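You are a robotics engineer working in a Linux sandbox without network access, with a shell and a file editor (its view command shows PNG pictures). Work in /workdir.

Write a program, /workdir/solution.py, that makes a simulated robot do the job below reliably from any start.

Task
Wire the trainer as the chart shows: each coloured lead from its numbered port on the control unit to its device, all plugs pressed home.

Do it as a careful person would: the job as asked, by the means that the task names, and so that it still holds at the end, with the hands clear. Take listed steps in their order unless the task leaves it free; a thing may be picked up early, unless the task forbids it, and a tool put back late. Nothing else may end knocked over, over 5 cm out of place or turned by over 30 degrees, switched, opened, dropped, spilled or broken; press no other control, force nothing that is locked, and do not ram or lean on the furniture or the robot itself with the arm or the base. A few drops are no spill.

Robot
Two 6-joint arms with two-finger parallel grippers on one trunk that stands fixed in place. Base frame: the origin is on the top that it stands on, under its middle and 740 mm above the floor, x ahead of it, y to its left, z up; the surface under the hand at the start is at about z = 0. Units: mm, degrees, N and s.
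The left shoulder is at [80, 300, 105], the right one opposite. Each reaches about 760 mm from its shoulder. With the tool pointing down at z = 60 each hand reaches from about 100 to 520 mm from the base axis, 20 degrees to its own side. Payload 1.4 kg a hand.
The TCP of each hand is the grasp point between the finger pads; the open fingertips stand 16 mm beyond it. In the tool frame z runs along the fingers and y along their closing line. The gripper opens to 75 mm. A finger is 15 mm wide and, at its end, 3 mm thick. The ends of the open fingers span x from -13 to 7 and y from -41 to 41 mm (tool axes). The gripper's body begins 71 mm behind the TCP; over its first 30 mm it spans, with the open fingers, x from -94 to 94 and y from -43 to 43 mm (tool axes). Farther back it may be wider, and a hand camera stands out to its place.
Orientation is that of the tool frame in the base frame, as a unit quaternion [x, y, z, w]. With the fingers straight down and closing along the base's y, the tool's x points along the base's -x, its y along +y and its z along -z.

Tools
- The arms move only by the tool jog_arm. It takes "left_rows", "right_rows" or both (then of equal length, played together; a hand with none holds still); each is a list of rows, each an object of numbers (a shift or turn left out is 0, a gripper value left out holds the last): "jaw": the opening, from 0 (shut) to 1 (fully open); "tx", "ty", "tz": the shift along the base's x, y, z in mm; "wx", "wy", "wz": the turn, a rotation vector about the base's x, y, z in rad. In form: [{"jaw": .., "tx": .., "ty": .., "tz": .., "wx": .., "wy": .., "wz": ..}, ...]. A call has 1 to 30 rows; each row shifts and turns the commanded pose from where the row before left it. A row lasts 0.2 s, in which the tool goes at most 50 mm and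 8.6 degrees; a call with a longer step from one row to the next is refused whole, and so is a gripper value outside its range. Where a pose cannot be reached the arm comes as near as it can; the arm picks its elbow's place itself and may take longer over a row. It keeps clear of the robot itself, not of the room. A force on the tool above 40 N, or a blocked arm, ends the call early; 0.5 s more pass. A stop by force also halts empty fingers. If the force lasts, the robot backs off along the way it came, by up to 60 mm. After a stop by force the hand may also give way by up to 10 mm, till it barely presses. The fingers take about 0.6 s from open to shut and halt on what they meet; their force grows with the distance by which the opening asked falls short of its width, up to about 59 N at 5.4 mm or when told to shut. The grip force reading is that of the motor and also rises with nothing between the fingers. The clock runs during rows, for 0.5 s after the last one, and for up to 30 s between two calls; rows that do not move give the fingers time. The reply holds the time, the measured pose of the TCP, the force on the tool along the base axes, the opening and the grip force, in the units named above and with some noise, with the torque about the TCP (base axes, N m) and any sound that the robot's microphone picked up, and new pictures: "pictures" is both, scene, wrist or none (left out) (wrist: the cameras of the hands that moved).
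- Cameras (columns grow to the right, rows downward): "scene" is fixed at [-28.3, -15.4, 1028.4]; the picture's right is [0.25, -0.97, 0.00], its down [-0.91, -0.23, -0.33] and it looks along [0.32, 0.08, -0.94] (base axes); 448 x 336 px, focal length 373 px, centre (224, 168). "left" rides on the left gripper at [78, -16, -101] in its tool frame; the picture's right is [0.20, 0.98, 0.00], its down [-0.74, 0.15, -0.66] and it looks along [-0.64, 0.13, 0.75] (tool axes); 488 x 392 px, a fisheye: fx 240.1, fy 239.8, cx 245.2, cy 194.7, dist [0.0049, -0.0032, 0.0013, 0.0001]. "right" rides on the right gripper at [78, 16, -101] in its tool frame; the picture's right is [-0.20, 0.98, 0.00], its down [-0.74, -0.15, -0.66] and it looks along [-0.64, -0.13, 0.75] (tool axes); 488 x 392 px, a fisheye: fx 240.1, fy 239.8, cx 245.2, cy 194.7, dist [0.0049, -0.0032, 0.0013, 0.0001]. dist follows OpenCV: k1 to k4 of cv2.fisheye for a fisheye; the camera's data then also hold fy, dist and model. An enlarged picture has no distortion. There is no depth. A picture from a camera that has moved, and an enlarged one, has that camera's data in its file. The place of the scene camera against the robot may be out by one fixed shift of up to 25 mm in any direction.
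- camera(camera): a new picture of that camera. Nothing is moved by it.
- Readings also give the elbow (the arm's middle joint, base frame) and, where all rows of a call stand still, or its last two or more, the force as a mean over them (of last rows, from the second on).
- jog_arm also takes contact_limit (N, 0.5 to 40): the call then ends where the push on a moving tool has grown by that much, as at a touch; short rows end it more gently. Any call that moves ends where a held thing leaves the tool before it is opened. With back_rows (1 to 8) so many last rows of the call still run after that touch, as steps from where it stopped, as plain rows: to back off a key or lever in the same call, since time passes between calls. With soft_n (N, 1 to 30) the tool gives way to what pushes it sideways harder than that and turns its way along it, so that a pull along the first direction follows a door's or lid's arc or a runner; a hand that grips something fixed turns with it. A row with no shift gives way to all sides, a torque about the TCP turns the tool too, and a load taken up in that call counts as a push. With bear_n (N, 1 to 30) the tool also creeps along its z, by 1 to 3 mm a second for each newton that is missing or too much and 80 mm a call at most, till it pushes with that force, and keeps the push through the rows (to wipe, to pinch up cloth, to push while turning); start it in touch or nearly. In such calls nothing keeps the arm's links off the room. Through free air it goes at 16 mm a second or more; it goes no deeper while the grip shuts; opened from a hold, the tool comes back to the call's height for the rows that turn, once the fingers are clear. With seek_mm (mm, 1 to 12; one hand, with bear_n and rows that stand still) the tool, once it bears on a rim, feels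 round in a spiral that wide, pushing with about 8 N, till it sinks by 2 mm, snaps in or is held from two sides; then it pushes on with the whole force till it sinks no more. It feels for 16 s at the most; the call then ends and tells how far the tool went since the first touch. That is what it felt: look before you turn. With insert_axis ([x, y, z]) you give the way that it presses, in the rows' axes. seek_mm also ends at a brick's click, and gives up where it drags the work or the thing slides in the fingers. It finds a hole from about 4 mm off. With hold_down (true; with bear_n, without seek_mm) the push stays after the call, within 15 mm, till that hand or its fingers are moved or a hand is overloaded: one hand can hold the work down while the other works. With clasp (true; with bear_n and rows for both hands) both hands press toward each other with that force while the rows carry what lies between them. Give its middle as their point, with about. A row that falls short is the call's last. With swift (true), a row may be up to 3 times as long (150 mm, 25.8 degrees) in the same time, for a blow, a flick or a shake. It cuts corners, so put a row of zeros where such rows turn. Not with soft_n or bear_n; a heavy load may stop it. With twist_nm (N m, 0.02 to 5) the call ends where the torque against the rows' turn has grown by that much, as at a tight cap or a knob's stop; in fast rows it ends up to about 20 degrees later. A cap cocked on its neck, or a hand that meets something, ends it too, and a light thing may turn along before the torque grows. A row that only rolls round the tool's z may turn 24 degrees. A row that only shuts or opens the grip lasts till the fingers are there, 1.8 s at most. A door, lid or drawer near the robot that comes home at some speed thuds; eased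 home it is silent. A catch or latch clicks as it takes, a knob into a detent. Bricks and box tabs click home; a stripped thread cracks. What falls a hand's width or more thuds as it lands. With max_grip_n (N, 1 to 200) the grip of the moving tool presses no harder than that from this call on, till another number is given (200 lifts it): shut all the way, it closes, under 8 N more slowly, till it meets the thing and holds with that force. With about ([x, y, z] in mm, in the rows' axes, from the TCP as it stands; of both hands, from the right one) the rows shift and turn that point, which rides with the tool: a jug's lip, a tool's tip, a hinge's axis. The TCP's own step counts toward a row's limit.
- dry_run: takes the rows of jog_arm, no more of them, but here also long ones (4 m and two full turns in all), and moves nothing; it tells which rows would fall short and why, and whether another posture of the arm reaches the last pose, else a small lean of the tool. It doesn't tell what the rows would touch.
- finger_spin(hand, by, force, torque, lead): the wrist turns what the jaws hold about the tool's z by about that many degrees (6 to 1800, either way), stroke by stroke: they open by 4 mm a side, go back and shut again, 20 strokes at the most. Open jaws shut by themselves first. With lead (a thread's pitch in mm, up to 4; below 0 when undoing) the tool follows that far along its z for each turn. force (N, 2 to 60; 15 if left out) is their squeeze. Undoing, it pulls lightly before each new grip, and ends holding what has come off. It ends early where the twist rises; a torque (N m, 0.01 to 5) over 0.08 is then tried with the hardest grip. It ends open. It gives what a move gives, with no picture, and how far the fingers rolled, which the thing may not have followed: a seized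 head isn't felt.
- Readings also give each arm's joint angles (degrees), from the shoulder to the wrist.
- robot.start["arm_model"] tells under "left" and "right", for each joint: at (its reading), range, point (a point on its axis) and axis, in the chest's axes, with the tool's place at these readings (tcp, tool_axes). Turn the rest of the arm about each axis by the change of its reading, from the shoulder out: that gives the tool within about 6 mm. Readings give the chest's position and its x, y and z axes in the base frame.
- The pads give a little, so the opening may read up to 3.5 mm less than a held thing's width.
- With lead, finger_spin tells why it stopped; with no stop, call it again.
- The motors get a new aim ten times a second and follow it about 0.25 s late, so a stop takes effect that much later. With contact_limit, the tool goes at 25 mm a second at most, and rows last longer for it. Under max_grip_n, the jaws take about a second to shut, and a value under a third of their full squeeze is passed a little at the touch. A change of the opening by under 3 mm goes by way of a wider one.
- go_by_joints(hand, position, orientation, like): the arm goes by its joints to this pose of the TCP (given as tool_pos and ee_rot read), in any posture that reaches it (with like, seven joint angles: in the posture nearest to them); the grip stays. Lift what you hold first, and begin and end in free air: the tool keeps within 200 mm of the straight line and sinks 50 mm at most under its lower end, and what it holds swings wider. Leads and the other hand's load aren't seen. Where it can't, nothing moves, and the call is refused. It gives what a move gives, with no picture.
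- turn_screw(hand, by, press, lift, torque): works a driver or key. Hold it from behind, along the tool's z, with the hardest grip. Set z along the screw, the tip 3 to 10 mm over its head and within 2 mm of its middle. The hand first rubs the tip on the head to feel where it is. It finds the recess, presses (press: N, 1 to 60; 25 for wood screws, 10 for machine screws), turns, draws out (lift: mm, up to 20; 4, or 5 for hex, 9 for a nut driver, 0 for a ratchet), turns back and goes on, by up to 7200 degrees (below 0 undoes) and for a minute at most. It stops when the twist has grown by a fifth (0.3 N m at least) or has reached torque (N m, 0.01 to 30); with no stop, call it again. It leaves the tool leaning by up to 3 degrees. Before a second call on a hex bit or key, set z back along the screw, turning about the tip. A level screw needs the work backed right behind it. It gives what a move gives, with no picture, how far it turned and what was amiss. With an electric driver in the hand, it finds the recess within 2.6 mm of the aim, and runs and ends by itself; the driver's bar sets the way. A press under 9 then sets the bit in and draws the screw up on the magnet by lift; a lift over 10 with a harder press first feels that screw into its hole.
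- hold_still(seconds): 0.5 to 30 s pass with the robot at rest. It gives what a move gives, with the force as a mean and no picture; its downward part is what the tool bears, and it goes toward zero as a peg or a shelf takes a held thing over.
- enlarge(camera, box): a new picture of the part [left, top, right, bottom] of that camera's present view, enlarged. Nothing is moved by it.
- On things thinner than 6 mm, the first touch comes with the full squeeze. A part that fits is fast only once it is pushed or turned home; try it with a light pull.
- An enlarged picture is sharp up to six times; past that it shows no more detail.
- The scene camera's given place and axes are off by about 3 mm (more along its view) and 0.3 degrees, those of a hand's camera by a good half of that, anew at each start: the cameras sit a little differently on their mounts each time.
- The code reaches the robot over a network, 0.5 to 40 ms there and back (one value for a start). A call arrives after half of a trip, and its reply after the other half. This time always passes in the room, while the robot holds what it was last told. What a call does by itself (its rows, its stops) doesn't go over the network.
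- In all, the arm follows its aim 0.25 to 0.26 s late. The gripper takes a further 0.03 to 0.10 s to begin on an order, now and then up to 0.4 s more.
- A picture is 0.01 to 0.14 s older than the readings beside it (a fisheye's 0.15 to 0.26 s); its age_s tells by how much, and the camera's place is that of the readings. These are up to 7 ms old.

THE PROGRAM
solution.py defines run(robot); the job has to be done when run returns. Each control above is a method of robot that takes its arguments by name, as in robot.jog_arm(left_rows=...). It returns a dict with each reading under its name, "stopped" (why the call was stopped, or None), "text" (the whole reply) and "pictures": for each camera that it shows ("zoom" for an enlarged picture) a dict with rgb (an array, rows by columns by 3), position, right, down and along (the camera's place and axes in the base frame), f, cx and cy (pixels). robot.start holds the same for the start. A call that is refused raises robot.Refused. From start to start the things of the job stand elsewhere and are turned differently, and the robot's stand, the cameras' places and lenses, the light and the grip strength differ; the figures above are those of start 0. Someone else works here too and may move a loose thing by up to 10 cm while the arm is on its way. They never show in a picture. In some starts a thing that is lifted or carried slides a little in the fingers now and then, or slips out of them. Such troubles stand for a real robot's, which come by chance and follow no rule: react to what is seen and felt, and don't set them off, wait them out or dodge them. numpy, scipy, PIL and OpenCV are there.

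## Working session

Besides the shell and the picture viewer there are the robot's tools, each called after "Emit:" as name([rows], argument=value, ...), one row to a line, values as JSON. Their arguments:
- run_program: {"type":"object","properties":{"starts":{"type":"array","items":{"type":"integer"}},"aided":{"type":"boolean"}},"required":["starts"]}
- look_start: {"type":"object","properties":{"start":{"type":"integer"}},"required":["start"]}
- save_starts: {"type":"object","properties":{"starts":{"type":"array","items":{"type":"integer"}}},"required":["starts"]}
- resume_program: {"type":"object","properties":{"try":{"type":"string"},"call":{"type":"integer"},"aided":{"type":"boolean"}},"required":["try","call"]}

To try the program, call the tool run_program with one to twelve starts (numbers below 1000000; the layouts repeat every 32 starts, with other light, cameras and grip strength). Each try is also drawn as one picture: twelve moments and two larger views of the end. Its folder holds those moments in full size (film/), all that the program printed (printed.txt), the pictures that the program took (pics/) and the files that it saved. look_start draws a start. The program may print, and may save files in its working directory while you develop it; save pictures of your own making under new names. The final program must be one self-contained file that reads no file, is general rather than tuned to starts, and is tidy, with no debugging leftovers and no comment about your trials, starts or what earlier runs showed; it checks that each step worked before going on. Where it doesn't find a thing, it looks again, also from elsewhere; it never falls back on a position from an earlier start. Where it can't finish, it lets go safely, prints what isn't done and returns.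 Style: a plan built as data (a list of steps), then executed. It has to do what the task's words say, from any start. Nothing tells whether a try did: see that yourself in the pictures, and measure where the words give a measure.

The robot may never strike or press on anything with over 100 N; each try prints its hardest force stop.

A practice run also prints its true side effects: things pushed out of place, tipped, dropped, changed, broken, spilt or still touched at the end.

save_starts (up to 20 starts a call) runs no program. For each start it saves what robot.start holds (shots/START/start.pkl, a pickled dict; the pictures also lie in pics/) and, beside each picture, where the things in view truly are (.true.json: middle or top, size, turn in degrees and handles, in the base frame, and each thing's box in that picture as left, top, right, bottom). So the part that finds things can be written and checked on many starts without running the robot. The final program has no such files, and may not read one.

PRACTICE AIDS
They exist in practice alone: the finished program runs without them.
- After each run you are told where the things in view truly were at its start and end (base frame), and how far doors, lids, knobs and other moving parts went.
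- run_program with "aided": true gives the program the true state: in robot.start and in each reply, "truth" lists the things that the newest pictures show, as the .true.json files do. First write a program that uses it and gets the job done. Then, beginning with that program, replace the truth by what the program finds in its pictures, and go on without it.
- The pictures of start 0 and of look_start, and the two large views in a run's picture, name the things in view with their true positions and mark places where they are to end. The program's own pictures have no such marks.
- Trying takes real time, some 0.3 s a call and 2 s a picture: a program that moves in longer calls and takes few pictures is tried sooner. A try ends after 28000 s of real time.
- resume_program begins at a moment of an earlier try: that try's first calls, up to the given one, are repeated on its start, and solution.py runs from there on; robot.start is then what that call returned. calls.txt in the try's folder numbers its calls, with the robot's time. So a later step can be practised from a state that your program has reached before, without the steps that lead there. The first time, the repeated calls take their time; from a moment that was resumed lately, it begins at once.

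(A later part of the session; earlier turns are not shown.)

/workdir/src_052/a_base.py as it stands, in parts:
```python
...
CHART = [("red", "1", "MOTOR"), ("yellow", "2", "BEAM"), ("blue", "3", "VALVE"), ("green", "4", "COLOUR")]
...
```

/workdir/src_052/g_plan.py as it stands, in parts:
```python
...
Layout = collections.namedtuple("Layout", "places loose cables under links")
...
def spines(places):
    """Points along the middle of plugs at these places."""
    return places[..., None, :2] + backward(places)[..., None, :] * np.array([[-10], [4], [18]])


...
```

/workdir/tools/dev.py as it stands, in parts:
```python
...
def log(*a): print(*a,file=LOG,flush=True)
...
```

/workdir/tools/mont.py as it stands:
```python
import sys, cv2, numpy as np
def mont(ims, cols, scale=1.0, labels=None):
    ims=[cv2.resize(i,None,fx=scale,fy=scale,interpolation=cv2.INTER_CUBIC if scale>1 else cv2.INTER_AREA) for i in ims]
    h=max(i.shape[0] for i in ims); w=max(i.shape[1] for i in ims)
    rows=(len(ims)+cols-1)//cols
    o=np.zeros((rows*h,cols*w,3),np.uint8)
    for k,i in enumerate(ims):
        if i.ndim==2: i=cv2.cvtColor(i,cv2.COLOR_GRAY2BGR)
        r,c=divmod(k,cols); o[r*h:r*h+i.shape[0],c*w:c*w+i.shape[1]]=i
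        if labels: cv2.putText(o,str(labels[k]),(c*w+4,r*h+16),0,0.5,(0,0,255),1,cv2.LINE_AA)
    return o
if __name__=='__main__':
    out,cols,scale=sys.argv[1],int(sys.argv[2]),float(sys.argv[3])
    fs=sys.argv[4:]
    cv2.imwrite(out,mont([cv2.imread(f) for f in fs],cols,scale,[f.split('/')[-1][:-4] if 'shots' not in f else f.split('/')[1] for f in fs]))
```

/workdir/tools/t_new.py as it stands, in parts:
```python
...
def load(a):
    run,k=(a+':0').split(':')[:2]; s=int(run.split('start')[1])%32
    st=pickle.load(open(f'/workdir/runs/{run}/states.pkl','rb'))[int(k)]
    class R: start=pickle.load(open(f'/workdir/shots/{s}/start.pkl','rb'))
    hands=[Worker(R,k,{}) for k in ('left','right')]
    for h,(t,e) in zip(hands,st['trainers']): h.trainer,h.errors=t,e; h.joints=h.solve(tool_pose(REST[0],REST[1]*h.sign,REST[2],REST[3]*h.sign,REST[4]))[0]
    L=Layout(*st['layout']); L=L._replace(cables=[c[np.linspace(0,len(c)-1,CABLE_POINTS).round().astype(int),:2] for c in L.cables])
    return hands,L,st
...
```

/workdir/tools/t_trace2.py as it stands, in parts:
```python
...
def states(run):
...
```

View /workdir/view/a.png

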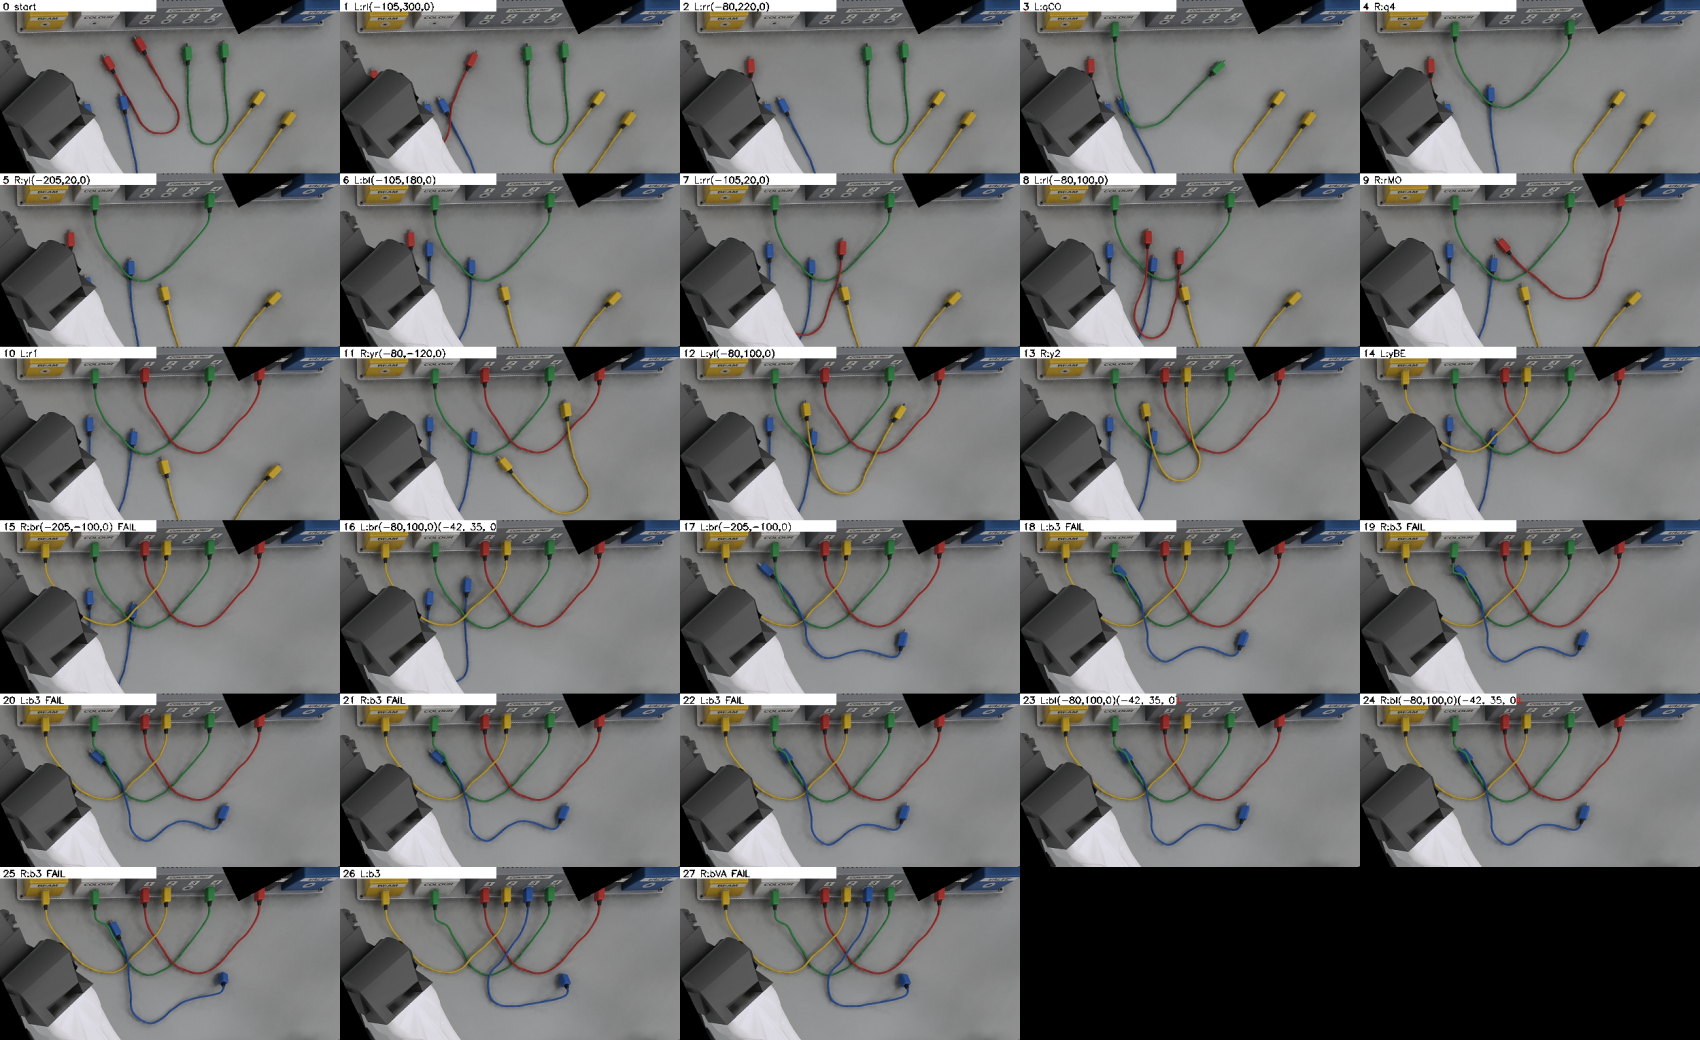

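```bash
cd /workdir; awk '/^STEP 17 /,/^STEP 18 /' runs/052_start112/log.txt | cut -c1-230; awk '/^STEP 27 /,0' runs/052_start112/log.txt | grep -v -E "cost|layers" | cut -c1-200; grep -E "^PLAN" runs/052_start112/log.txt | head -9 | cut -c1-260
```

```text
STEP 17 L:br(-205,-100,0) call 801 pic 425 t 879 real 1481
    out 807 l blue (-82.4,96.1,6.6|-5) -> (-83.5,97.3,8.3|-5) 0.96
    grasp 807 pic 429 (-95.7,98.5,22.6|175)
    jaws 811 0 13.9 (-95.4,99.1,22.1|174)
    held 816 tip [-81.4  98.1  38.6] ypr [-5.   3.2  0. ] in hand [-3.2 -0.3 17.7] -0.1 sh 0.83 w 13.9 F227/0.84
    jaws 828 28.0 27.7 (-216.1,-101.1,26.0|180)
    out 839 r blue (-205.0,-106.0,7.5|-10) -> (-205.1,-106.8,9.4|-14 p-0 r51) 0.99
    out 840 l blue (-46.0,184.0,7.5|40) -> (-45.4,184.7,6.4|46) 0.99
  survey 847 bl(-45.4,184.7,6.4|46) br(-205.1,-106.8,9.4|-14 p-0 r51) | in COLOUR:9.6 4:9.6 MOTOR:9.6 1:9.6 2:9.6 BEAM:9.6
  layers y<b:1 b<g:1 g<b:1
  cost 29.9
PLAN L:b3 R:bVA
STEP 18 L:b3 call 847 pic 448 t 929 real 1551
STEP 27 R:bVA call 1139 pic 610 t 1240 real 1889
    out 1145 r blue (-192.3,-115.7,10.2|55 p0 r45) -> (-191.8,-104.5,12.8|-77 p4 r26) 0.58
  TROUBLE 1145 the hand does not get over the blue plug
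    out 1154 r blue (-189.0,-104.0,7.5|-40) -> (-190.6,-104.0,8.3|-43) 0.69
  survey 1160 br(-192.3,-115.7,10.2|55 p0 r45) | in COLOUR:9.6 4:9.6 MOTOR:9.6 1:9.6 2:9.6 BEAM:9.6 3:9.6
PLAN R:bVA
STEP 28 R:bVA call 1160 pic 625 t 1263 real 1910
    out 1166 r blue (-192.3,-115.7,10.2|55 p0 r45) -> (-190.9,-103.9,12.1|-78 p4 r27) 0.55
  TROUBLE 1166 the hand does not get over the blue plug
    out 1175 r blue (-189.0,-104.0,7.5|-40) -> (-192.4,-105.1,10.6|-56 p-16 r-5) 0.73
  survey 1181 br(-192.3,-115.7,10.2|55 p0 r45) | in COLOUR:9.6 4:9.6 MOTOR:9.6 1:9.6 2:9.6 BEAM:9.6 3:9.6
PLAN R:br(-155,-240,0)(-42, 0, 0) R:bVA
STEP 29 R:br(-155,-240,0)(-42, 0, 0) call 1181 pic 640 t 1288 real 1932
    out 1186 r blue (-192.3,-115.7,10.2|55 p0 r45) -> (-185.6,-108.0,8.5|-52) 0.45
    out 1190 r blue (-185.6,-108.0,8.5|-52) -> (-173.1,-101.1,7.3|-73) 0.32
  TROUBLE 1190 the blue plug is not where it was seen
    out 1199 r blue (-170.0,-86.0,7.5|-100) -> (-173.9,-94.4,16.4|-82 p39 r13) 0.98
  survey 1205 br(-173.9,-94.4,16.4|-82 p39 r13) | in COLOUR:9.6 4:9.6 MOTOR:9.6 1:9.6 2:9.6 BEAM:9.6 3:9.6
PLAN L:br(-80,-120,0) R:bVA
STEP 30 L:br(-80,-120,0) call 1205 pic 657 t 1318 real 1957
    out 1210 l blue (-173.9,-94.4,16.4|-82 p39 r13) -> (-174.4,-94.1,18.0|-82 p40 r14) 0.96
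    grasp 1210 pic 660 (-175.0,-89.6,36.2|98)
    jaws 1215 0 14.2 (-174.3,-89.3,35.1|98)
    held 1220 tip [-174.9  -95.2   35.3] ypr [-82.9  33.1   0. ] in hand [-6.9 -0.7 15.9] 3.4 sh 0.53 w 13.9 F85/0.89
    jaws 1230 28.0 28.1 (-95.3,-119.8,16.7|-180)
    out 1241 r blue (-72.0,-117.0,7.5|-60) -> (-76.5,-119.9,13.9|-63 p-5 r15) 0.72
    out 1242 l blue (-72.0,-129.0,7.5|70) -> (-73.2,-129.5,7.6|75 p-8 r25) 0.84
  survey 1249 br(-73.2,-129.5,7.6|75 p-8 r25) | in COLOUR:9.6 4:9.6 MOTOR:9.6 1:9.6 2:9.6 BEAM:9.6 3:9.6
STEP 31 R:bVA call 1249 pic 679 t 1372 real 2010
    out 1255 r blue (-73.2,-129.5,7.6|75 p-8 r25) -> (-75.1,-111.4,10.5|-72 p-3 r-11) 0.52
  TROUBLE 1255 the hand does not get over the blue plug
    out 1264 r blue (-72.0,-116.0,7.5|-60) -> (-74.7,-115.4,9.7|-79 p-18 r14) 0.79
    out 1265 l blue (-73.0,-128.0,7.5|70) -> (-72.6,-125.8,7.3|70 p-3 r-8) 0.60
    out 1266 r blue (-33.0,3.0,7.5|-170) -> (-33.0,3.0,7.5|-170) 0.00
  survey 1273 br(-74.7,-115.4,9.7|-79 p-18 r14) | in COLOUR:9.6 4:9.6 MOTOR:9.6 1:9.6 2:9.6 BEAM:9.6 3:9.6
PLAN L:br(-180,-140,0) R:bVA
STEP 32 L:br(-180,-140,0) call 1273 pic 697 t 1393 real 2031
    out 1279 l blue (-74.7,-115.4,9.7|-79 p-18 r14) -> (-74.3,-130.2,8.1|66) 0.50
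  TROUBLE 1279 the hand does not get over the blue plug
    out 1288 r blue (-72.0,-117.0,7.5|-60) -> (-76.3,-119.2,13.2|-66 p-8 r15) 0.72
    out 1289 l blue (-72.0,-128.0,7.5|70) -> (-72.9,-126.5,8.4|60 p1 r27) 0.67
    out 1290 r blue (-37.0,4.0,7.5|-150) -> (-37.0,4.0,7.5|-150) 0.00
  survey 1297 br(-76.3,-119.2,13.2|-66 p-8 r15) | in COLOUR:9.6 4:9.6 MOTOR:9.6 1:9.6 2:9.6 BEAM:9.6 3:9.6
PLAN L:br(-180,-140,0) R:bVA
STEP 33 L:br(-180,-140,0) call 1297 pic 715 t 1417 real 2055
    out 1303 l blue (-76.3,-119.2,13.2|-66 p-8 r15) -> (-77.7,-114.1,12.8|123 p-11 r21) 0.43
  TROUBLE 1303 the hand does not get over the blue plug
    out 1312 r blue (-72.0,-117.0,7.5|-60) -> (-72.7,-115.7,8.4|-62) 0.75
    out 1313 l blue (-72.0,-128.0,7.5|70) -> (-72.7,-127.2,8.1|61 p1 r26) 0.70
  survey 1320 br(-72.7,-115.7,8.4|-62) | in COLOUR:9.6 4:9.6 MOTOR:9.6 1:9.6 2:9.6 BEAM:9.6 3:9.6
PLAN R:bVA
STEP 34 R:bVA call 1320 pic 732 t 1441 real 2079
    out 1326 r blue (-72.7,-115.7,8.4|-62) -> (-74.3,-129.1,7.6|55) 0.45
    out 1331 r blue (-74.3,-129.1,7.6|55) -> (-76.8,-117.0,13.0|-67 p11 r37) 0.54
    out 1336 r blue (-76.8,-117.0,13.0|-67 p11 r37) -> (-75.8,-120.9,11.1|14 p6 r-5) 0.40
  TROUBLE 1336 the blue plug is not where it was seen
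  survey 1351 br(-72.7,-115.7,8.4|-62) | in COLOUR:9.6 4:9.6 MOTOR:9.6 1:9.6 2:9.6 BEAM:9.6 3:9.6
PLAN R:bVA
END calls 1351 t 1475.5 pics 755 real 2113
PLAN L:rl(-105,300,0) L:rr(-80,220,0) R:yl(-230,40,0) L:gl(-130,60,0) R:gr(-130,-20,0) L:br(-155,-100,0) L:b3 R:bVA R:g4 L:gCO L:rr(-105,20,0) L:rl(-80,100,0) R:rMO L:r1 R:yr(-80,-100,0) R:yl(-80,100,0) R:y2 L:yBE
PLAN L:rr(-80,220,0) L:gCO R:g4 L:rr(-105,40,0) L:rl(-105,200,0) R:rr(-155,-60,0) L:r1 R:rMO R:yl(-205,0,0) L:br(-205,-100,0) L:b3 R:bVA R:yr(-80,-100,0) L:yl(-80,100,0) R:y2 L:yBE
PLAN L:gCO R:g4 R:yl(-230,40,0) L:br(-155,-100,0) L:b3 R:bVA L:rr(-105,40,0) L:rl(-155,200,0) L:rr(-180,-40,0) L:r1 R:rMO R:yr(-80,-100,0) R:yl(-80,100,0) R:y2 L:yBE
PLAN R:yl(-205,20,0) L:rr(-105,20,0) L:rl(-80,100,0) R:rMO L:r1 R:yr(-155,-180,0) L:yl(-80,100,0) R:y2 L:yBE
PLAN L:bl(-105,180,0) L:rr(-105,20,0) L:rl(-80,100,0) R:rMO L:r1 R:yr(-155,-180,0) L:yl(-80,100,0) R:y2 L:yBE
PLAN L:rr(-105,20,0) L:rl(-80,100,0) R:rMO L:r1 R:yr(-155,-180,0) L:yl(-80,100,0) R:y2 L:yBE
PLAN R:rMO L:r1 R:yr(-155,-180,0) L:yl(-80,100,0) R:y2 L:yBE
PLAN R:yr(-80,-120,0) L:yl(-80,100,0) R:y2 L:yBE
PLAN R:br(-205,-100,0) L:b3 R:bVA
```

```bash
cd /workdir; cat src/d_plug.py; cat tools/pm.py
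```

```text
# ---------------------------------------------------------------- plugs

HUES = {"red": 2.0, "yellow": 47.0, "green": 135.0, "blue": 218.0}
BODY_HALF, BODY_LENGTH, BODY_ROUND = 7.5, 30.0, 3.0
PIN_LENGTH, BOOT_LENGTH = 10.0, 11.0


def body_points():
    """The surface of a plug's body. A plug's frame lies in the body's middle, with x along the pin."""
    ways = np.unique(unit(np.array(list(itertools.product((0, 0.5, 1), repeat=3))[1:])).round(6), axis=0)
    corner = np.array([BODY_LENGTH / 2, BODY_HALF, BODY_HALF]) + BODY_ROUND * (ways - 1)
    return np.vstack([corner * signs for signs in itertools.product((-1, 1), repeat=3)])


def round_points(*rings):
    """The surface of a round part of a plug, from pairs of x and radius."""
    angles = np.arange(24) * np.pi / 12
    return np.vstack([np.c_[np.full(24, x), radius * np.cos(angles), radius * np.sin(angles)] for x, radius in rings])


BODY = body_points()
BOOT = round_points((-BODY_LENGTH / 2, 4.3), (-BODY_LENGTH / 2 - BOOT_LENGTH, 2.9))


def likeness(picture, colour):
    """How much of a lead's colour each pixel has, whatever its shade: from 0 to 1."""
    hue, _, value = cv2.split(cv2.cvtColor(picture.rgb, cv2.COLOR_RGB2HSV))
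    chroma = value - picture.rgb.min(2)
    off = abs(wrapped(hue - HUES[colour]))
    share = np.clip((chroma / (value + 25) - 0.08) / 0.27, 0, 1) * np.clip((30 - off) / 12, 0, 1)
    return cv2.GaussianBlur(share, (0, 0), 0.6)


def cover(shape, points):
    """A mask of the points' convex hull."""
    mask = np.zeros(shape, np.float32)
    cv2.fillConvexPoly(mask, cv2.convexHull(np.clip(16 * points, -2e5, 2e5).astype(np.int32)), 1, shift=4)
    return mask


def outline(pose, surface, spacing=1.0):
    """Points of a convex part's outline as a camera sees it in `pose`, with inward normals and tangents."""
    seen = carry(pose, surface)
    order = cv2.convexHull((1000 * seen[:, :2] / seen[:, 2:]).astype(np.float32), returnPoints=False)[:, 0]
    corners = surface[np.r_[order, order[0]]]
    sight = unit(corners - inverse(pose)[:3, 3])
    run = np.r_[0, np.cumsum(np.linalg.norm(np.cross(np.diff(corners, axis=0), sight[1:]), axis=1) + 1e-6)]
    stops = np.arange(0, run[-1], spacing)
    side = np.searchsorted(run, stops, "right") - 1
    tangents = np.diff(corners, axis=0)[side]
    points = corners[side] + tangents * ((stops - run[side]) / np.diff(run)[side])[:, None]
    normals = unit(np.cross(tangents, sight[side]))
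    normals *= np.sign(((surface.mean(0) - points) * normals).sum(1))[:, None]
    return points, normals, np.cross(sight[side], normals)


def lying_plugs(picture, camera, colour, around=(-200, 0), span=(260, 680)):
    """The plugs of one colour that lie on the table, each as its rating (about 1 if clearly seen) and pose."""
    x, y = np.meshgrid(*[middle + np.arange(-half, half) for middle, half in zip(around, span)])
    pixels = picture.project(carry(inverse(camera), np.stack([x, y, 0 * x + BODY_HALF], -1)))
    valid = (picture.shows(pixels) * (x < 4)).astype(np.float32)
    tint = picture.sample(likeness(picture, colour), pixels) * valid
    value = picture.sample(picture.rgb.max(2), pixels)
    dark = np.clip(2.2 - 3.2 * value / np.median(value[valid > 0]), 0, 1) * valid * (1 - tint)
    left, found, window = tint.copy(), [], (80, 80)
    for _ in range(5):
        _, thickest, _, (column, row) = cv2.minMaxLoc(cv2.GaussianBlur(left, (0, 0), 5)[50:-50, 50:-50])
        if thickest < 0.5:
            break
        near = np.s_[row:row + 100, column:column + 100]
        middle = np.array([x[0, column + 50], y[row + 50, 0]])

        def shadow(pose, surface):
            rays = carry(pose, surface) - camera[:3, 3]
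            return cover(window, camera[:2, 3] + rays[:, :2] * (BODY_HALF - camera[2, 3]) / rays[:, 2:] - middle + 40)
        rated = []
        for yaw in range(-180, 180, 10):
            pose = placed(*middle, BODY_HALF, yaw)
            body, boot = shadow(pose, BODY), shadow(pose, BOOT)
            if (camera[:2, 3] - middle) @ pose[:2, 0] > 0:
                boot *= 1 - body
            body *= 1 - boot
            rim = cv2.dilate(body, np.ones((7, 7))) - body
            score = cv2.matchTemplate(left[near], body / body.sum() - 0.7 * rim / rim.sum(), cv2.TM_CCORR)
            score += 0.3 * cv2.matchTemplate(dark[near], boot / (boot.sum() + 8), cv2.TM_CCORR)
            _, best, _, at = cv2.minMaxLoc(score)
            rated.append((best, at, shifted(pose, np.subtract(at, 10)), body))
        best, at, pose, body = max(rated, key=lambda entry: entry[0])
        left[near][at[1]:at[1] + 80, at[0]:at[0] + 80] *= 1 - cv2.dilate(body, np.ones((5, 5)))
        left[row + 46:row + 55, column + 46:column + 55] = 0
        found.append((best, pose))
    return found


def tail_shows(picture, colour, pose):
    """How clearly a black boot and then the cable show behind a plug that has this pose before the camera."""
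    def pixels(xs, ys, z):
        return picture.project(carry(pose, np.stack(np.meshgrid(xs, ys, [z]), -1)[:, :, 0]))
    value = picture.rgb.max(2)
    boot = picture.sample(value, pixels(np.arange(-24, -18), [-1, 0, 1], 1)) < 0.5 * np.median(value)
    cable = picture.sample(likeness(picture, colour), pixels(np.arange(-36, -28), np.arange(-6, 7), -1))
    return (boot.mean() + cable.max(0).mean()) / 2


def plug_edges(pose, held, roll):
    """The outlines of a plug's body and boot that a camera sees when the plug has this pose before it."""
    body, boot = outline(pose, carry(placed(roll=roll), BODY), 0.7), outline(pose, BOOT, 0.7)
    eye = inverse(pose)[:3, 3]
    rays = body[0][:, None] + unit(eye - body[0])[:, None] * np.arange(1, 40)[:, None]
    behind = (rays[..., 0] < -BODY_LENGTH / 2) & (rays[..., 0] > -45)
    clear = ~(behind & (np.linalg.norm(rays[..., 1:], axis=2) < 4.6)).any(1)
    if held:
        clear &= (body[0][:, 0] < -11.5) | (abs(body[0][:, 1]) < 4.6)
    rays = boot[0][:, None] + unit(eye - boot[0])[:, None] * np.arange(1, 40)[:, None]
    bare = ~(abs(rays) < (BODY_LENGTH / 2, BODY_HALF, BODY_HALF)).all(2).any(1) & (boot[0][:, 0] > -25)
    return [np.vstack([a[clear], b[bare]]) for a, b in zip(body, boot)]


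def fit_outlines(picture, image, edges, expected, spread, reaches, start=None):
    """Fits a thing's pose before the camera to its `edges`. `spread` is the doubt in the thing's own axes.

    Returns the pose and the share of its outlines that agree with it.
    """
    covariance = np.diag(np.r_[spread[:3], np.radians(spread[3:])] ** 2)
    step = np.zeros(6) if start is None else step_between(np.eye(4), inverse(expected) @ start)
    for reach in reaches:
        pose = expected @ shifted(np.eye(4), step)
        points, normals, tangents = edges(pose)
        pixels, across, scale, found = find_edges(picture, image, carry(pose, points), normals @ pose[:3, :3].T,
                                                  tangents @ pose[:3, :3].T, reach, 0.8)
        across = across / np.hypot(0.4, (0.08 + 0.3 * (reach - 0.4)) * scale)[:, None]

        def misfit(trial):
            model = picture.project(carry(expected @ shifted(np.eye(4), trial), points[found]))
            return ((model - pixels[found]) * across[found]).sum(1)
        step, rest, _ = robust_fit(misfit, covariance, step, 0.3, 3)
    return expected @ shifted(np.eye(4), step), (abs(rest) < 2).sum() / len(points)


def fit_plug(picture, expected, spread, held=False, roll=0, reaches=(2.5, 1.8, 1.2, 0.8, 0.5, 0.4)):
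    image = cv2.GaussianBlur(picture.rgb - 0.6 * picture.rgb.mean(2, keepdims=True), (0, 0), 1.0)
    return fit_outlines(picture, image, lambda pose: plug_edges(pose, held, roll), expected, spread, reaches)
import sys,glob,cv2
from mont import mont
run,cols,scale=sys.argv[1],int(sys.argv[2]),float(sys.argv[3])
fs=[]
for n in sys.argv[4:]:
    r,n=n.split(':') if ':' in n else (run,n)
    fs+=[sorted(glob.glob(f'/workdir/runs/{r}/pics/*.png'),key=lambda f:int(f.split('/')[-1].split('_')[0]))[int(n)+2]]
cv2.imwrite('/workdir/view/a.png',mont([cv2.imread(f) for f in fs],cols,scale,[f.split('/')[-1][:-4] for f in fs]))
```

```bash
cd /workdir; python3 tools/pm.py 052_start112 5 0.62 614 618 629 644 648 651 660 662 683 701
```

```text
(no output)
```

View /workdir/view/a.png

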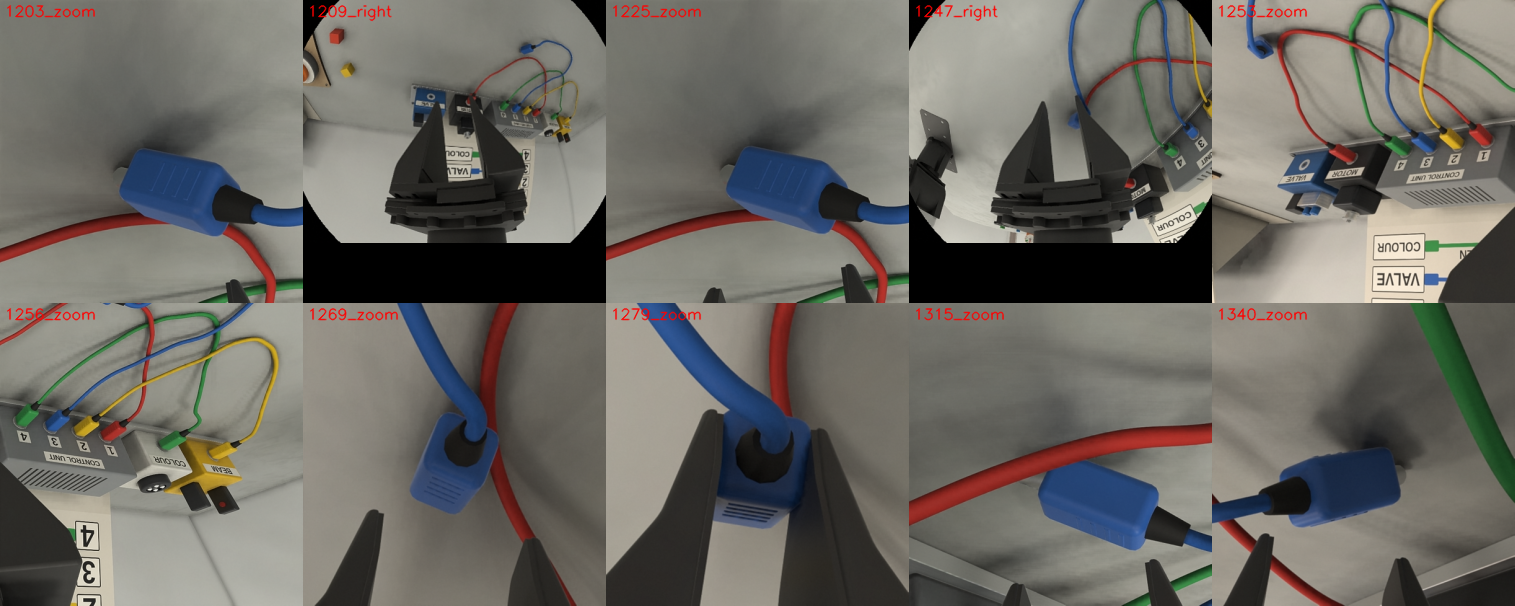

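```bash
cd /workdir; awk '/^STEP .*gCO/,/^  survey/' runs/052_start111/log.txt | grep -v -E "cost|layers" | cut -c1-150; for s in 104:046 107:052 111:052; do grep "  depth" runs/${s#*:}_start${s%:*}/log.txt | awk '{printf "%s:%s ",$4,$6}'; echo; done
```

```text
STEP 15 R:gCO call 739 pic 397 t 804 real 1419
    out 745 r green (-169.1,49.8,6.6|48) -> (-169.3,49.7,8.0|48) 0.86
    grasp 745 pic 401 (-177.8,40.1,21.6|-132)
    jaws 748 0 13.9 (-175.5,40.3,20.5|-132)
    held 753 tip [-165.9   49.5   39.2] ypr [47.4  0.  -0.2] in hand [-2.4  0.1 16.8] -0.5 sh 0.92 w 13.9 F172/0.94
    held 762 tip [-29.5 173.3  32.1] ypr [ 0.3 -0.1  0. ] in hand [-2.3  0.1 16.8] -0.3 sh 0.87 w 13.9 F233/0.86
    held 767 tip [ -6.1 170.7  25.8] ypr [-0.   0.3 -0.6] in hand [-2.4  0.1 16.9] -0.3 sh 0.89 w 13.9 F223/0.84
    held 772 tip [ -4.4 171.8  26.5] ypr [-0.1  0.7 -1.1] in hand [-2.4  0.1 16.9] -0.3 sh 0.87 w 13.9 F226/0.85
    held 777 tip [ -3.4 172.7  29.3] ypr [-0.1  0.7 -0.6] in hand [-2.3  0.1 16.7] -0.3 sh 0.85 w 13.9 F217/0.81
    held 782 tip [ -2.4 174.4  30.2] ypr [ 0.1  0.4 -1.1] in hand [-2.2  0.2 16.6] -0.3 sh 0.87 w 13.9 F224/0.87
    held 787 tip [ -3.1 173.6  29.2] ypr [-0.2  0.8 -1.1] in hand [-2.2  0.2 16.6] -0.3 sh 0.87 w 13.9 F219/0.83
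    held 792 tip [ -2.7 175.1  28.4] ypr [-0.1  1.  -1. ] in hand [-2.2  0.2 16.6] -0.2 sh 0.86 w 13.9 F218/0.82
    held 797 tip [ -1.4 173.9  28.3] ypr [-0.1  0.8 -0.9] in hand [-2.1  0.2 16.6] -0.1 sh 0.85 w 13.9 F208/0.83
    held 802 tip [ -2.8 175.3  27.2] ypr [-0.2  1.1 -1.4] in hand [-2.2  0.1 16.7] -0.1 sh 0.83 w 13.9 F232/0.86
    held 807 tip [ -1.3 174.9  28.1] ypr [ 0.   0.9 -1.1] in hand [-2.1  0.2 16.6] -0.2 sh 0.85 w 13.9 F217/0.83
    held 812 tip [ -1.5 176.4  28.5] ypr [-0.   0.7 -1.5] in hand [-2.2  0.2 16.6] -0.2 sh 0.86 w 13.9 F221/0.84
    jaws 817 28.0 27.9 (-177.0,46.3,18.9|-132)
  TROUBLE 819 the pin does not find socket COLOUR
    out 828 l green (-166.0,55.0,7.5|50) -> (-166.7,56.5,7.7|51) 0.78
    out 829 r green (-167.0,55.0,7.5|50) -> (-166.1,56.1,6.7|49) 0.96
  survey 835 gl(-166.1,56.1,6.7|49) bl(-155.0,280.8,6.3|14) br(-225.2,102.3,6.4|-23 p0 r-11) | in 1:9.6 MOTOR:9.6 2:9.6 BEAM:9.6 4:9.6
STEP 16 R:gCO call 835 pic 449 t 908 real 1573
    out 841 r green (-166.1,56.1,6.7|49) -> (-166.5,55.6,8.2|49) 0.93
    grasp 841 pic 453 (-174.9,46.1,22.0|-131)
    jaws 846 0 13.9 (-175.7,45.4,17.6|-131)
    held 851 tip [-167.4   58.1   38.4] ypr [48.8  0.6 -1. ] in hand [-6.4  0.2 15.5] -1.3 sh 0.85 w 13.9 F167/0.95
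    held 860 tip [-29.8 173.3  32.8] ypr [ 0.2 -0.2 -0.1] in hand [-6.6  0.2 15.8] -1.3 sh 0.85 w 13.9 F233/0.86
    held 865 tip [ -3.5 170.7  27.8] ypr [-0.1  0.4 -0.5] in hand [-6.5  0.2 15.7] -1.3 sh 0.85 w 13.9 F227/0.86
    held 870 tip [ -5.2 172.6  28.4] ypr [ 0.   0.4 -0.4] in hand [-6.5  0.2 15.6] -1.3 sh 0.83 w 13.9 F229/0.85
    held 875 tip [ -2.9 174.4  28.4] ypr [ 0.2  0.7 -0.9] in hand [-6.5  0.2 15.6] -1.4 sh 0.86 w 13.9 F228/0.86
    held 880 tip [ -2.  173.6  30.9] ypr [-0.   0.6 -0.7] in hand [-6.6  0.2 15.7] -1.4 sh 0.83 w 13.9 F231/0.86
    held 885 tip [ -2.4 174.9  30.9] ypr [ 0.   0.8 -0.8] in hand [-6.6  0.2 15.7] -1.4 sh 0.83 w 13.9 F228/0.86
    held 890 tip [ -3.9 174.1  29. ] ypr [-0.1  0.8 -0.7] in hand [-6.6  0.2 15.7] -1.4 sh 0.83 w 13.9 F232/0.85
    held 895 tip [ -0.4 173.9  28.3] ypr [ 0.1  0.9 -0.8] in hand [-6.6  0.3 15.8] -1.5 sh 0.86 w 13.9 F216/0.85
    held 900 tip [ -3.  175.7  29.8] ypr [-0.   0.7 -0.8] in hand [-6.7  0.3 15.8] -1.5 sh 0.87 w 13.9 F223/0.84
    held 905 tip [ -0.3 174.   28.9] ypr [-0.   0.8 -1.1] in hand [-6.6  0.3 15.8] -1.5 sh 0.86 w 13.9 F222/0.86
    held 910 tip [ -1.6 174.6  30.3] ypr [-0.1  0.6 -1.3] in hand [-6.7  0.2 15.9] -1.5 sh 0.86 w 13.9 F223/0.86
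    jaws 915 28.0 27.9 (-174.6,48.4,18.7|-133)
  TROUBLE 917 the pin does not find socket COLOUR
  survey 931 gl(-166.1,56.1,6.7|49) bl(-155.0,280.8,6.3|14) br(-225.2,102.3,6.4|-23 p0 r-11) | in 1:9.6 MOTOR:9.6 2:9.6 BEAM:9.6 4:9.6
STEP 18 L:gCO call 969 pic 516 t 1064 real 1767
    out 975 l green (-81.3,135.1,9.4|7 p9 r0) -> (-82.0,135.3,9.9|8 p9 r-0) 0.95
    grasp 975 pic 520 (-92.5,133.8,25.3|-172)
    jaws 978 0 13.9 (-93.1,133.4,25.1|-172)
    held 983 tip [-81.  132.4  33.3] ypr [ 8.1  9.  -0. ] in hand [-3.5 -0.1 18.4] -0.7 sh 0.88 w 13.9 F225/0.93
    held 990 tip [-29.3 172.9  31.2] ypr [ 0.1  0.4 -0.1] in hand [-3.7 -0.1 18.6] -0.6 sh 0.85 w 13.9 F194/0.86
    held 995 tip [ -2.4 174.2  33.9] ypr [-0.6  0.2 -0.1] in hand [-3.6 -0.1 18.4] -0.6 sh 0.85 w 13.9 F187/0.82
    held 1000 tip [  2.2 175.   33.8] ypr [0.2 0.3 0. ] in hand [-3.6 -0.1 18.4] -0.7 sh 0.86 w 13.9 F177/0.84
    1001 ['heard: snap']
    held 1004 tip [ 10.  175.1  33.8] ypr [ 0.7  0.1 -0.5] in hand [-3.7 -0.1 18.5] -0.8 sh 0.87 w 13.9 F158/0.81
    jaws 1006 28.0 27.9 (-28.1,174.4,47.7|-179)
  survey 1021 bl(-155.0,280.8,6.3|14) br(-225.2,102.3,6.4|-23 p0 r-11) | in 1:9.6 MOTOR:9.6 2:9.6 BEAM:9.6 4:9.6 COLOUR:9.6
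BEAM:10.2 COLOUR:10.4 1:10.4 2:9.9 3:10.2 4:10.2 MOTOR:10.1 VALVE:10.3 
BEAM:10.1 COLOUR:10.0 1:10.2 2:9.8 3:9.8 4:9.9 MOTOR:10.1 VALVE:10.2 
BEAM:10.2 COLOUR:10.3 1:10.4 2:9.7 3:10.0 4:10.1 MOTOR:10.3 VALVE:10.2 
```

```bash
cd /workdir; cat src/g_view.py | sed -n 45,103p; cd tools; cat > t_disp.py <<'E'
from t_new import *
import glob,re
n=0; rows=[]
for d in sorted(glob.glob('/workdir/runs/04[56]_start*')+glob.glob('/workdir/runs/052_start*')):
    S=pickle.load(open(d+'/states.pkl','rb')); steps={int(l.split()[1]):l.split()[2] for l in open(d+'/log.txt') if l.startswith('STEP')}
    for k in range(1,len(S)):
        if k not in steps: continue
        A,B=Layout(*S[k-1]['layout']),Layout(*S[k]['layout']); m='rybg'.index(steps[k][2]); 
        m=[c[0][0] for c in CHART].index(steps[k][2])
        for e in range(8):
            if e//2==m or not (A.loose[e] and B.loose[e]): continue
            sp=spines(A.places[e]); 
            near=[np.linalg.norm(sp[:,None]-dense,axis=2).min() for dense in (np.vstack([np.linspace(a,b,5) for a,b in zip(c,c[1:])])[:,:2] for c in (A.cables[m],B.cables[m]))]
            rows.append((d.split('/')[-1],k,e,np.linalg.norm(A.places[e,:2]-B.places[e,:2]),*near))
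R=np.array([r[3:] for r in rows])
for name,sel in (('before<17',R[:,1]<17),('after<17',(R[:,2]<17)&(R[:,1]>=17)),('else',(R[:,1]>=17)&(R[:,2]>=17))):
    print(name,sel.sum(),[(t,int((R[sel,0]>t).sum())) for t in (10,25,50)])
print([ (r[0][-8:],r[1],r[2],round(r[3]),round(r[4]),round(r[5])) for r in rows if r[3]>40])
E
OMP_NUM_THREADS=1 python3 t_disp.py; grep -A1 "^  survey" ../runs/052_start112/log.txt | head -16 | cut -c1-260
```

```text
                    seen += self.lens.sample(blobs[ENDS[end][0]], pixels)
                rated.append((seen.max(), placed(*shifts.reshape(-1, 3)[seen.argmax()], yaw)))
            self.back = self.back @ max(rated, key=lambda entry: entry[0])[1]

    def pixels(self, points, picture=None):
        return (picture or self.lens).project(carry(self.back, points))

    def enlarge(self, xs, ys):
        """An enlarged picture of the table between these bounds, or else the whole view."""
        corners = np.clip(self.pixels(list(itertools.product(xs, ys, [0]))), 0, self.lens.size)
        box = np.r_[corners.min(0), corners.max(0)].astype(int)
        if min(box[2:] - box[:2]) < 20:
            return Picture(self.robot.camera(camera="scene")["pictures"]["scene"], self.lens.balance)
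        return Picture(self.robot.enlarge(camera="scene", box=box.tolist())["pictures"]["zoom"], self.lens.balance)

    def boot_end(self, plug):
        """The place on the table's map at which a plug's cable is seen to begin."""
        eye, point = inverse(self.back)[:3, 3], carry(plug, (-BODY_LENGTH / 2 - BOOT_LENGTH, 0, 0))
        return np.r_[(eye + (point - eye) * (eye[2] - 2) / (eye[2] - point[2]))[:2], yaw_of(plug)]

    def courses(self, plugs):
        """Each cable's course from plug to plug, for the poses of all ends."""
        tints = np.zeros((len(CHART),) + MAP_GRID.shape[:2], np.float32)
        for y in (-310, 0, 310):
            picture = self.enlarge((-350, -10), (y - 150, y + 150))
            pixels = self.pixels(MAP_GRID, picture)
            shown = picture.shows(pixels) & (abs(MAP_GRID[..., 1] - y) < 156)
            tints[:, shown] = [picture.sample(likeness(picture, colour), pixels)[shown] for colour, *_ in CHART]
        return [np.vstack([a[:2, 3], follow(cv2.GaussianBlur(np.pad(tint[:-1, :-1], (0, 1)), (0, 0), 1.2),
                                            self.boot_end(a), self.boot_end(b)), b[:2, 3]])
                for tint, a, b in zip(tints, plugs[::2], plugs[1::2])]

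    def layout(self, plugs, loose):
        """How the leads lie, for the poses of all ends."""
        courses = self.courses(plugs)
        cables = [course[np.linspace(0, len(course) - 1, CABLE_POINTS).round().astype(int)] for course in courses]
        places = np.array([(*plug[:2, 3], yaw_of(plug)) for plug in plugs])
        return Layout(places, loose, cables, *self.layering(courses, loose))

    def layering(self, courses, loose):
        """Looks closely at each crossing that involves a loose lead, and gives a layout's `under` and `links`."""
        under, links, close_ups = np.zeros((len(CHART),) * 2, bool), np.zeros((len(CHART),) * 2, int), []
        for a, b in itertools.combinations(range(len(CHART)), 2):
            signs = crossings(courses[a], courses[b]) * loose.reshape(-1, 2)[[a, b]].any()
            for i, j in np.argwhere(signs):
                (start, end), (other_start, other_end) = courses[a][i:i + 2], courses[b][j:j + 2]
                share = np.linalg.solve(np.c_[end - start, other_start - other_end], other_start - start)[0]
                x, y = start + share * (end - start)
                spot = np.array([[(x + dx, y + dy, 2) for dx in (-1, 0, 1) for dy in (-1, 0, 1)]])
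                picture = next((seen for seen in close_ups if seen.shows(self.pixels(spot, seen), 8).all()), None)
                if picture is None:
                    picture = self.enlarge((x - 70, x + 70), (y - 70, y + 70))
                    close_ups.append(picture)
                tint_a, tint_b = (max(picture.sample(likeness(picture, CHART[k][0]), self.pixels(spot, picture)).mean(),
                                      BOOT_TINT * (not 1 < at < len(courses[k]) - 3)) for k, at in ((a, i), (b, j)))
                lower, upper, sign = (b, a, signs[i, j]) if tint_a > tint_b else (a, b, -signs[i, j])
                under[lower, upper] = True
                links[lower, upper] += sign
        return under, links
before<17 115 [(10, 14), (25, 6), (50, 2)]
after<17 82 [(10, 15), (25, 5), (50, 0)]
else 2229 [(10, 12), (25, 5), (50, 1)]
[('_start37', 15, 1, 41, 39, 2), ('_start37', 27, 1, 42, 57, 14), ('_start67', 18, 2, 64, 18, 69), ('_start74', 14, 1, 84, 11, 65), ('_start77', 12, 3, 47, 312, 127), ('_start81', 9, 1, 46, 14, 31), ('_start96', 4, 6, 48, 34, 7), ('_start97', 10, 6, 49, 24, 29), ('start107', 12, 7, 44, 9, 25), ('start112', 1, 5, 45, 12, 12), ('start112', 4, 5, 64, 2, 44), ('start113', 9, 1, 48, 21, 31)]
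  survey 40 rl(-75.7,136.1,6.3|30) rr(-36.1,66.6,6.6|30) yl(-160.8,-186.0,7.2|-36) yr(-207.3,-251.4,7.1|-35) gl(-58.5,-33.6,6.5|3) gr(-54.9,-114.2,6.8|3) bl(-179.8,185.5,7.4|12) br(-163.4,106.5,6.7|12) | in 
  layers 
--
  survey 90 rl(-104.6,298.5,6.7|17) rr(-70.6,87.7,6.6|-27) yl(-160.8,-186.0,7.2|-36) yr(-207.3,-251.4,7.1|-35) gl(-58.5,-33.6,6.5|3) gr(-54.9,-114.2,6.8|3) bl(-179.8,185.5,7.4|12) br(-169.4,151.3,6.9|26) | in 
  layers b<r:0
--
  survey 135 rl(-129.2,282.3,7.2|-5) rr(-81.4,220.3,6.9|1) yl(-160.8,-186.0,7.2|-36) yr(-207.3,-251.4,7.1|-35) gl(-58.5,-33.6,6.5|3) gr(-54.9,-114.2,6.8|3) bl(-179.8,185.5,7.4|12) br(-169.4,151.3,6.9|26) | in 
  layers r<b:1
--
  survey 193 rl(-129.2,282.3,7.2|-5) rr(-81.4,220.3,6.9|1) yl(-160.8,-186.0,7.2|-36) yr(-207.3,-251.4,7.1|-35) gr(-90.9,-55.5,6.2|-46) bl(-179.8,185.5,7.4|12) br(-169.4,151.3,6.9|26) | in COLOUR:9.6
  layers r<b:1 b<g:0
--
  survey 248 rl(-129.2,282.3,7.2|-5) rr(-81.4,220.3,6.9|1) yl(-160.8,-186.0,7.2|-36) yr(-207.3,-251.4,7.1|-35) bl(-179.8,185.5,7.4|12) br(-146.3,91.2,6.8|-0) | in COLOUR:9.6 4:9.6
  layers b<g:1
--
  survey 295 rl(-129.2,282.3,7.2|-5) rr(-81.4,220.3,6.9|1) yl(-203.3,17.0,6.6|14) yr(-220.3,-218.6,6.9|-44) bl(-179.8,185.5,7.4|12) br(-146.3,91.2,6.8|-0) | in COLOUR:9.6 4:9.6
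```

```bash
cd /workdir; sed -n 60,125p src/a_base.py; cat tools/ld.py
```

```text
def step_between(a, b):
    return np.r_[b[:3, 3] - a[:3, 3], turn_vector(b[:3, :3] @ a[:3, :3].T)]


def yaw_of(pose):
    return np.degrees(np.arctan2(pose[1, 0], pose[0, 0]))


def wrapped(degrees):
    return (degrees + 180) % 360 - 180


def unit(vectors):
    return vectors / (np.linalg.norm(vectors, axis=-1, keepdims=True) + 1e-12)


# ---------------------------------------------------------------- pictures

class Picture:
    """One picture with its lens. Points are given in the camera's frame."""

    def __init__(self, data, balance=None):
        rgb = np.asarray(data["rgb"], np.float32)
        if balance is None:
            lit = rgb[(rgb.min(2) > 50) & (rgb.max(2) < 245)]
            balance = 1 / np.median(lit / lit.mean(1, keepdims=True), axis=0) if len(lit) else np.ones(3, np.float32)
        self.balance, self.rgb = balance, rgb * balance
        self.grey = cv2.GaussianBlur(0.7 * self.rgb.mean(2) + 0.3 * self.rgb.min(2), (0, 0), 0.6)
        self.size = np.array(self.rgb.shape[1::-1])
        self.focal = np.array([data["f"], data.get("fy", data["f"])])
        self.centre = np.array([data["cx"], data["cy"]])
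        self.dist = data["dist"] if data.get("model") == "fisheye" else None
        axes = Rotation.from_matrix(np.array([data["right"], data["down"], data["along"]]).T)
        self.reading = frame(axes.as_matrix(), data["position"])

    def project(self, points):
        if self.dist is None:
            scale = 1 / np.maximum(points[..., 2], 1.0)
        else:
            radius = np.hypot(points[..., 0], points[..., 1]) + 1e-9
            angle = np.arctan2(radius, points[..., 2])
            scale = angle * np.polyval(np.r_[self.dist[::-1], 1.0], angle ** 2) / radius
        return points[..., :2] * scale[..., None] * self.focal + self.centre

    def shows(self, pixels, margin=2):
        inside = ((pixels > margin) & (pixels < self.size - margin)).all(-1)
        if self.dist is not None:
            inside &= np.linalg.norm((pixels - self.centre) / self.focal, axis=-1) < 1.03
        return inside

    @staticmethod
    def sample(image, pixels, interpolation=cv2.INTER_LINEAR):
        grid = np.clip(pixels - 0.5, -9, 4000).astype(np.float32)
        return cv2.remap(image, grid[..., 0], grid[..., 1], interpolation, borderMode=cv2.BORDER_REPLICATE)


def find_edges(picture, image, points, normals, tangents, reach, least):
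    """Looks up to `reach` mm across model edges for the steepest rise of a grey image along the normals,
    or for the steepest change of a coloured one.

    Returns the pixels found, the edges' normals in the picture, pixels per mm and which were found.
    """
    pixels = picture.project(points)
    along = picture.project(points + 0.05 * tangents) - pixels
import sys,pickle,glob,json,time
sys.path.insert(0,'/workdir/tools')
from core import *
from mont import mont
np.set_printoptions(precision=2,suppress=True,linewidth=200)
DEG=np.array([1,1,1,57.3,57.3,57.3])
def pic(d):
    p=Picture.__new__(Picture); p.__dict__.update(d); return p
def bgr(p): return np.clip(p.rgb[...,::-1],0,255).astype(np.uint8)
def flip(im): return im[::-1,::-1].copy()
```

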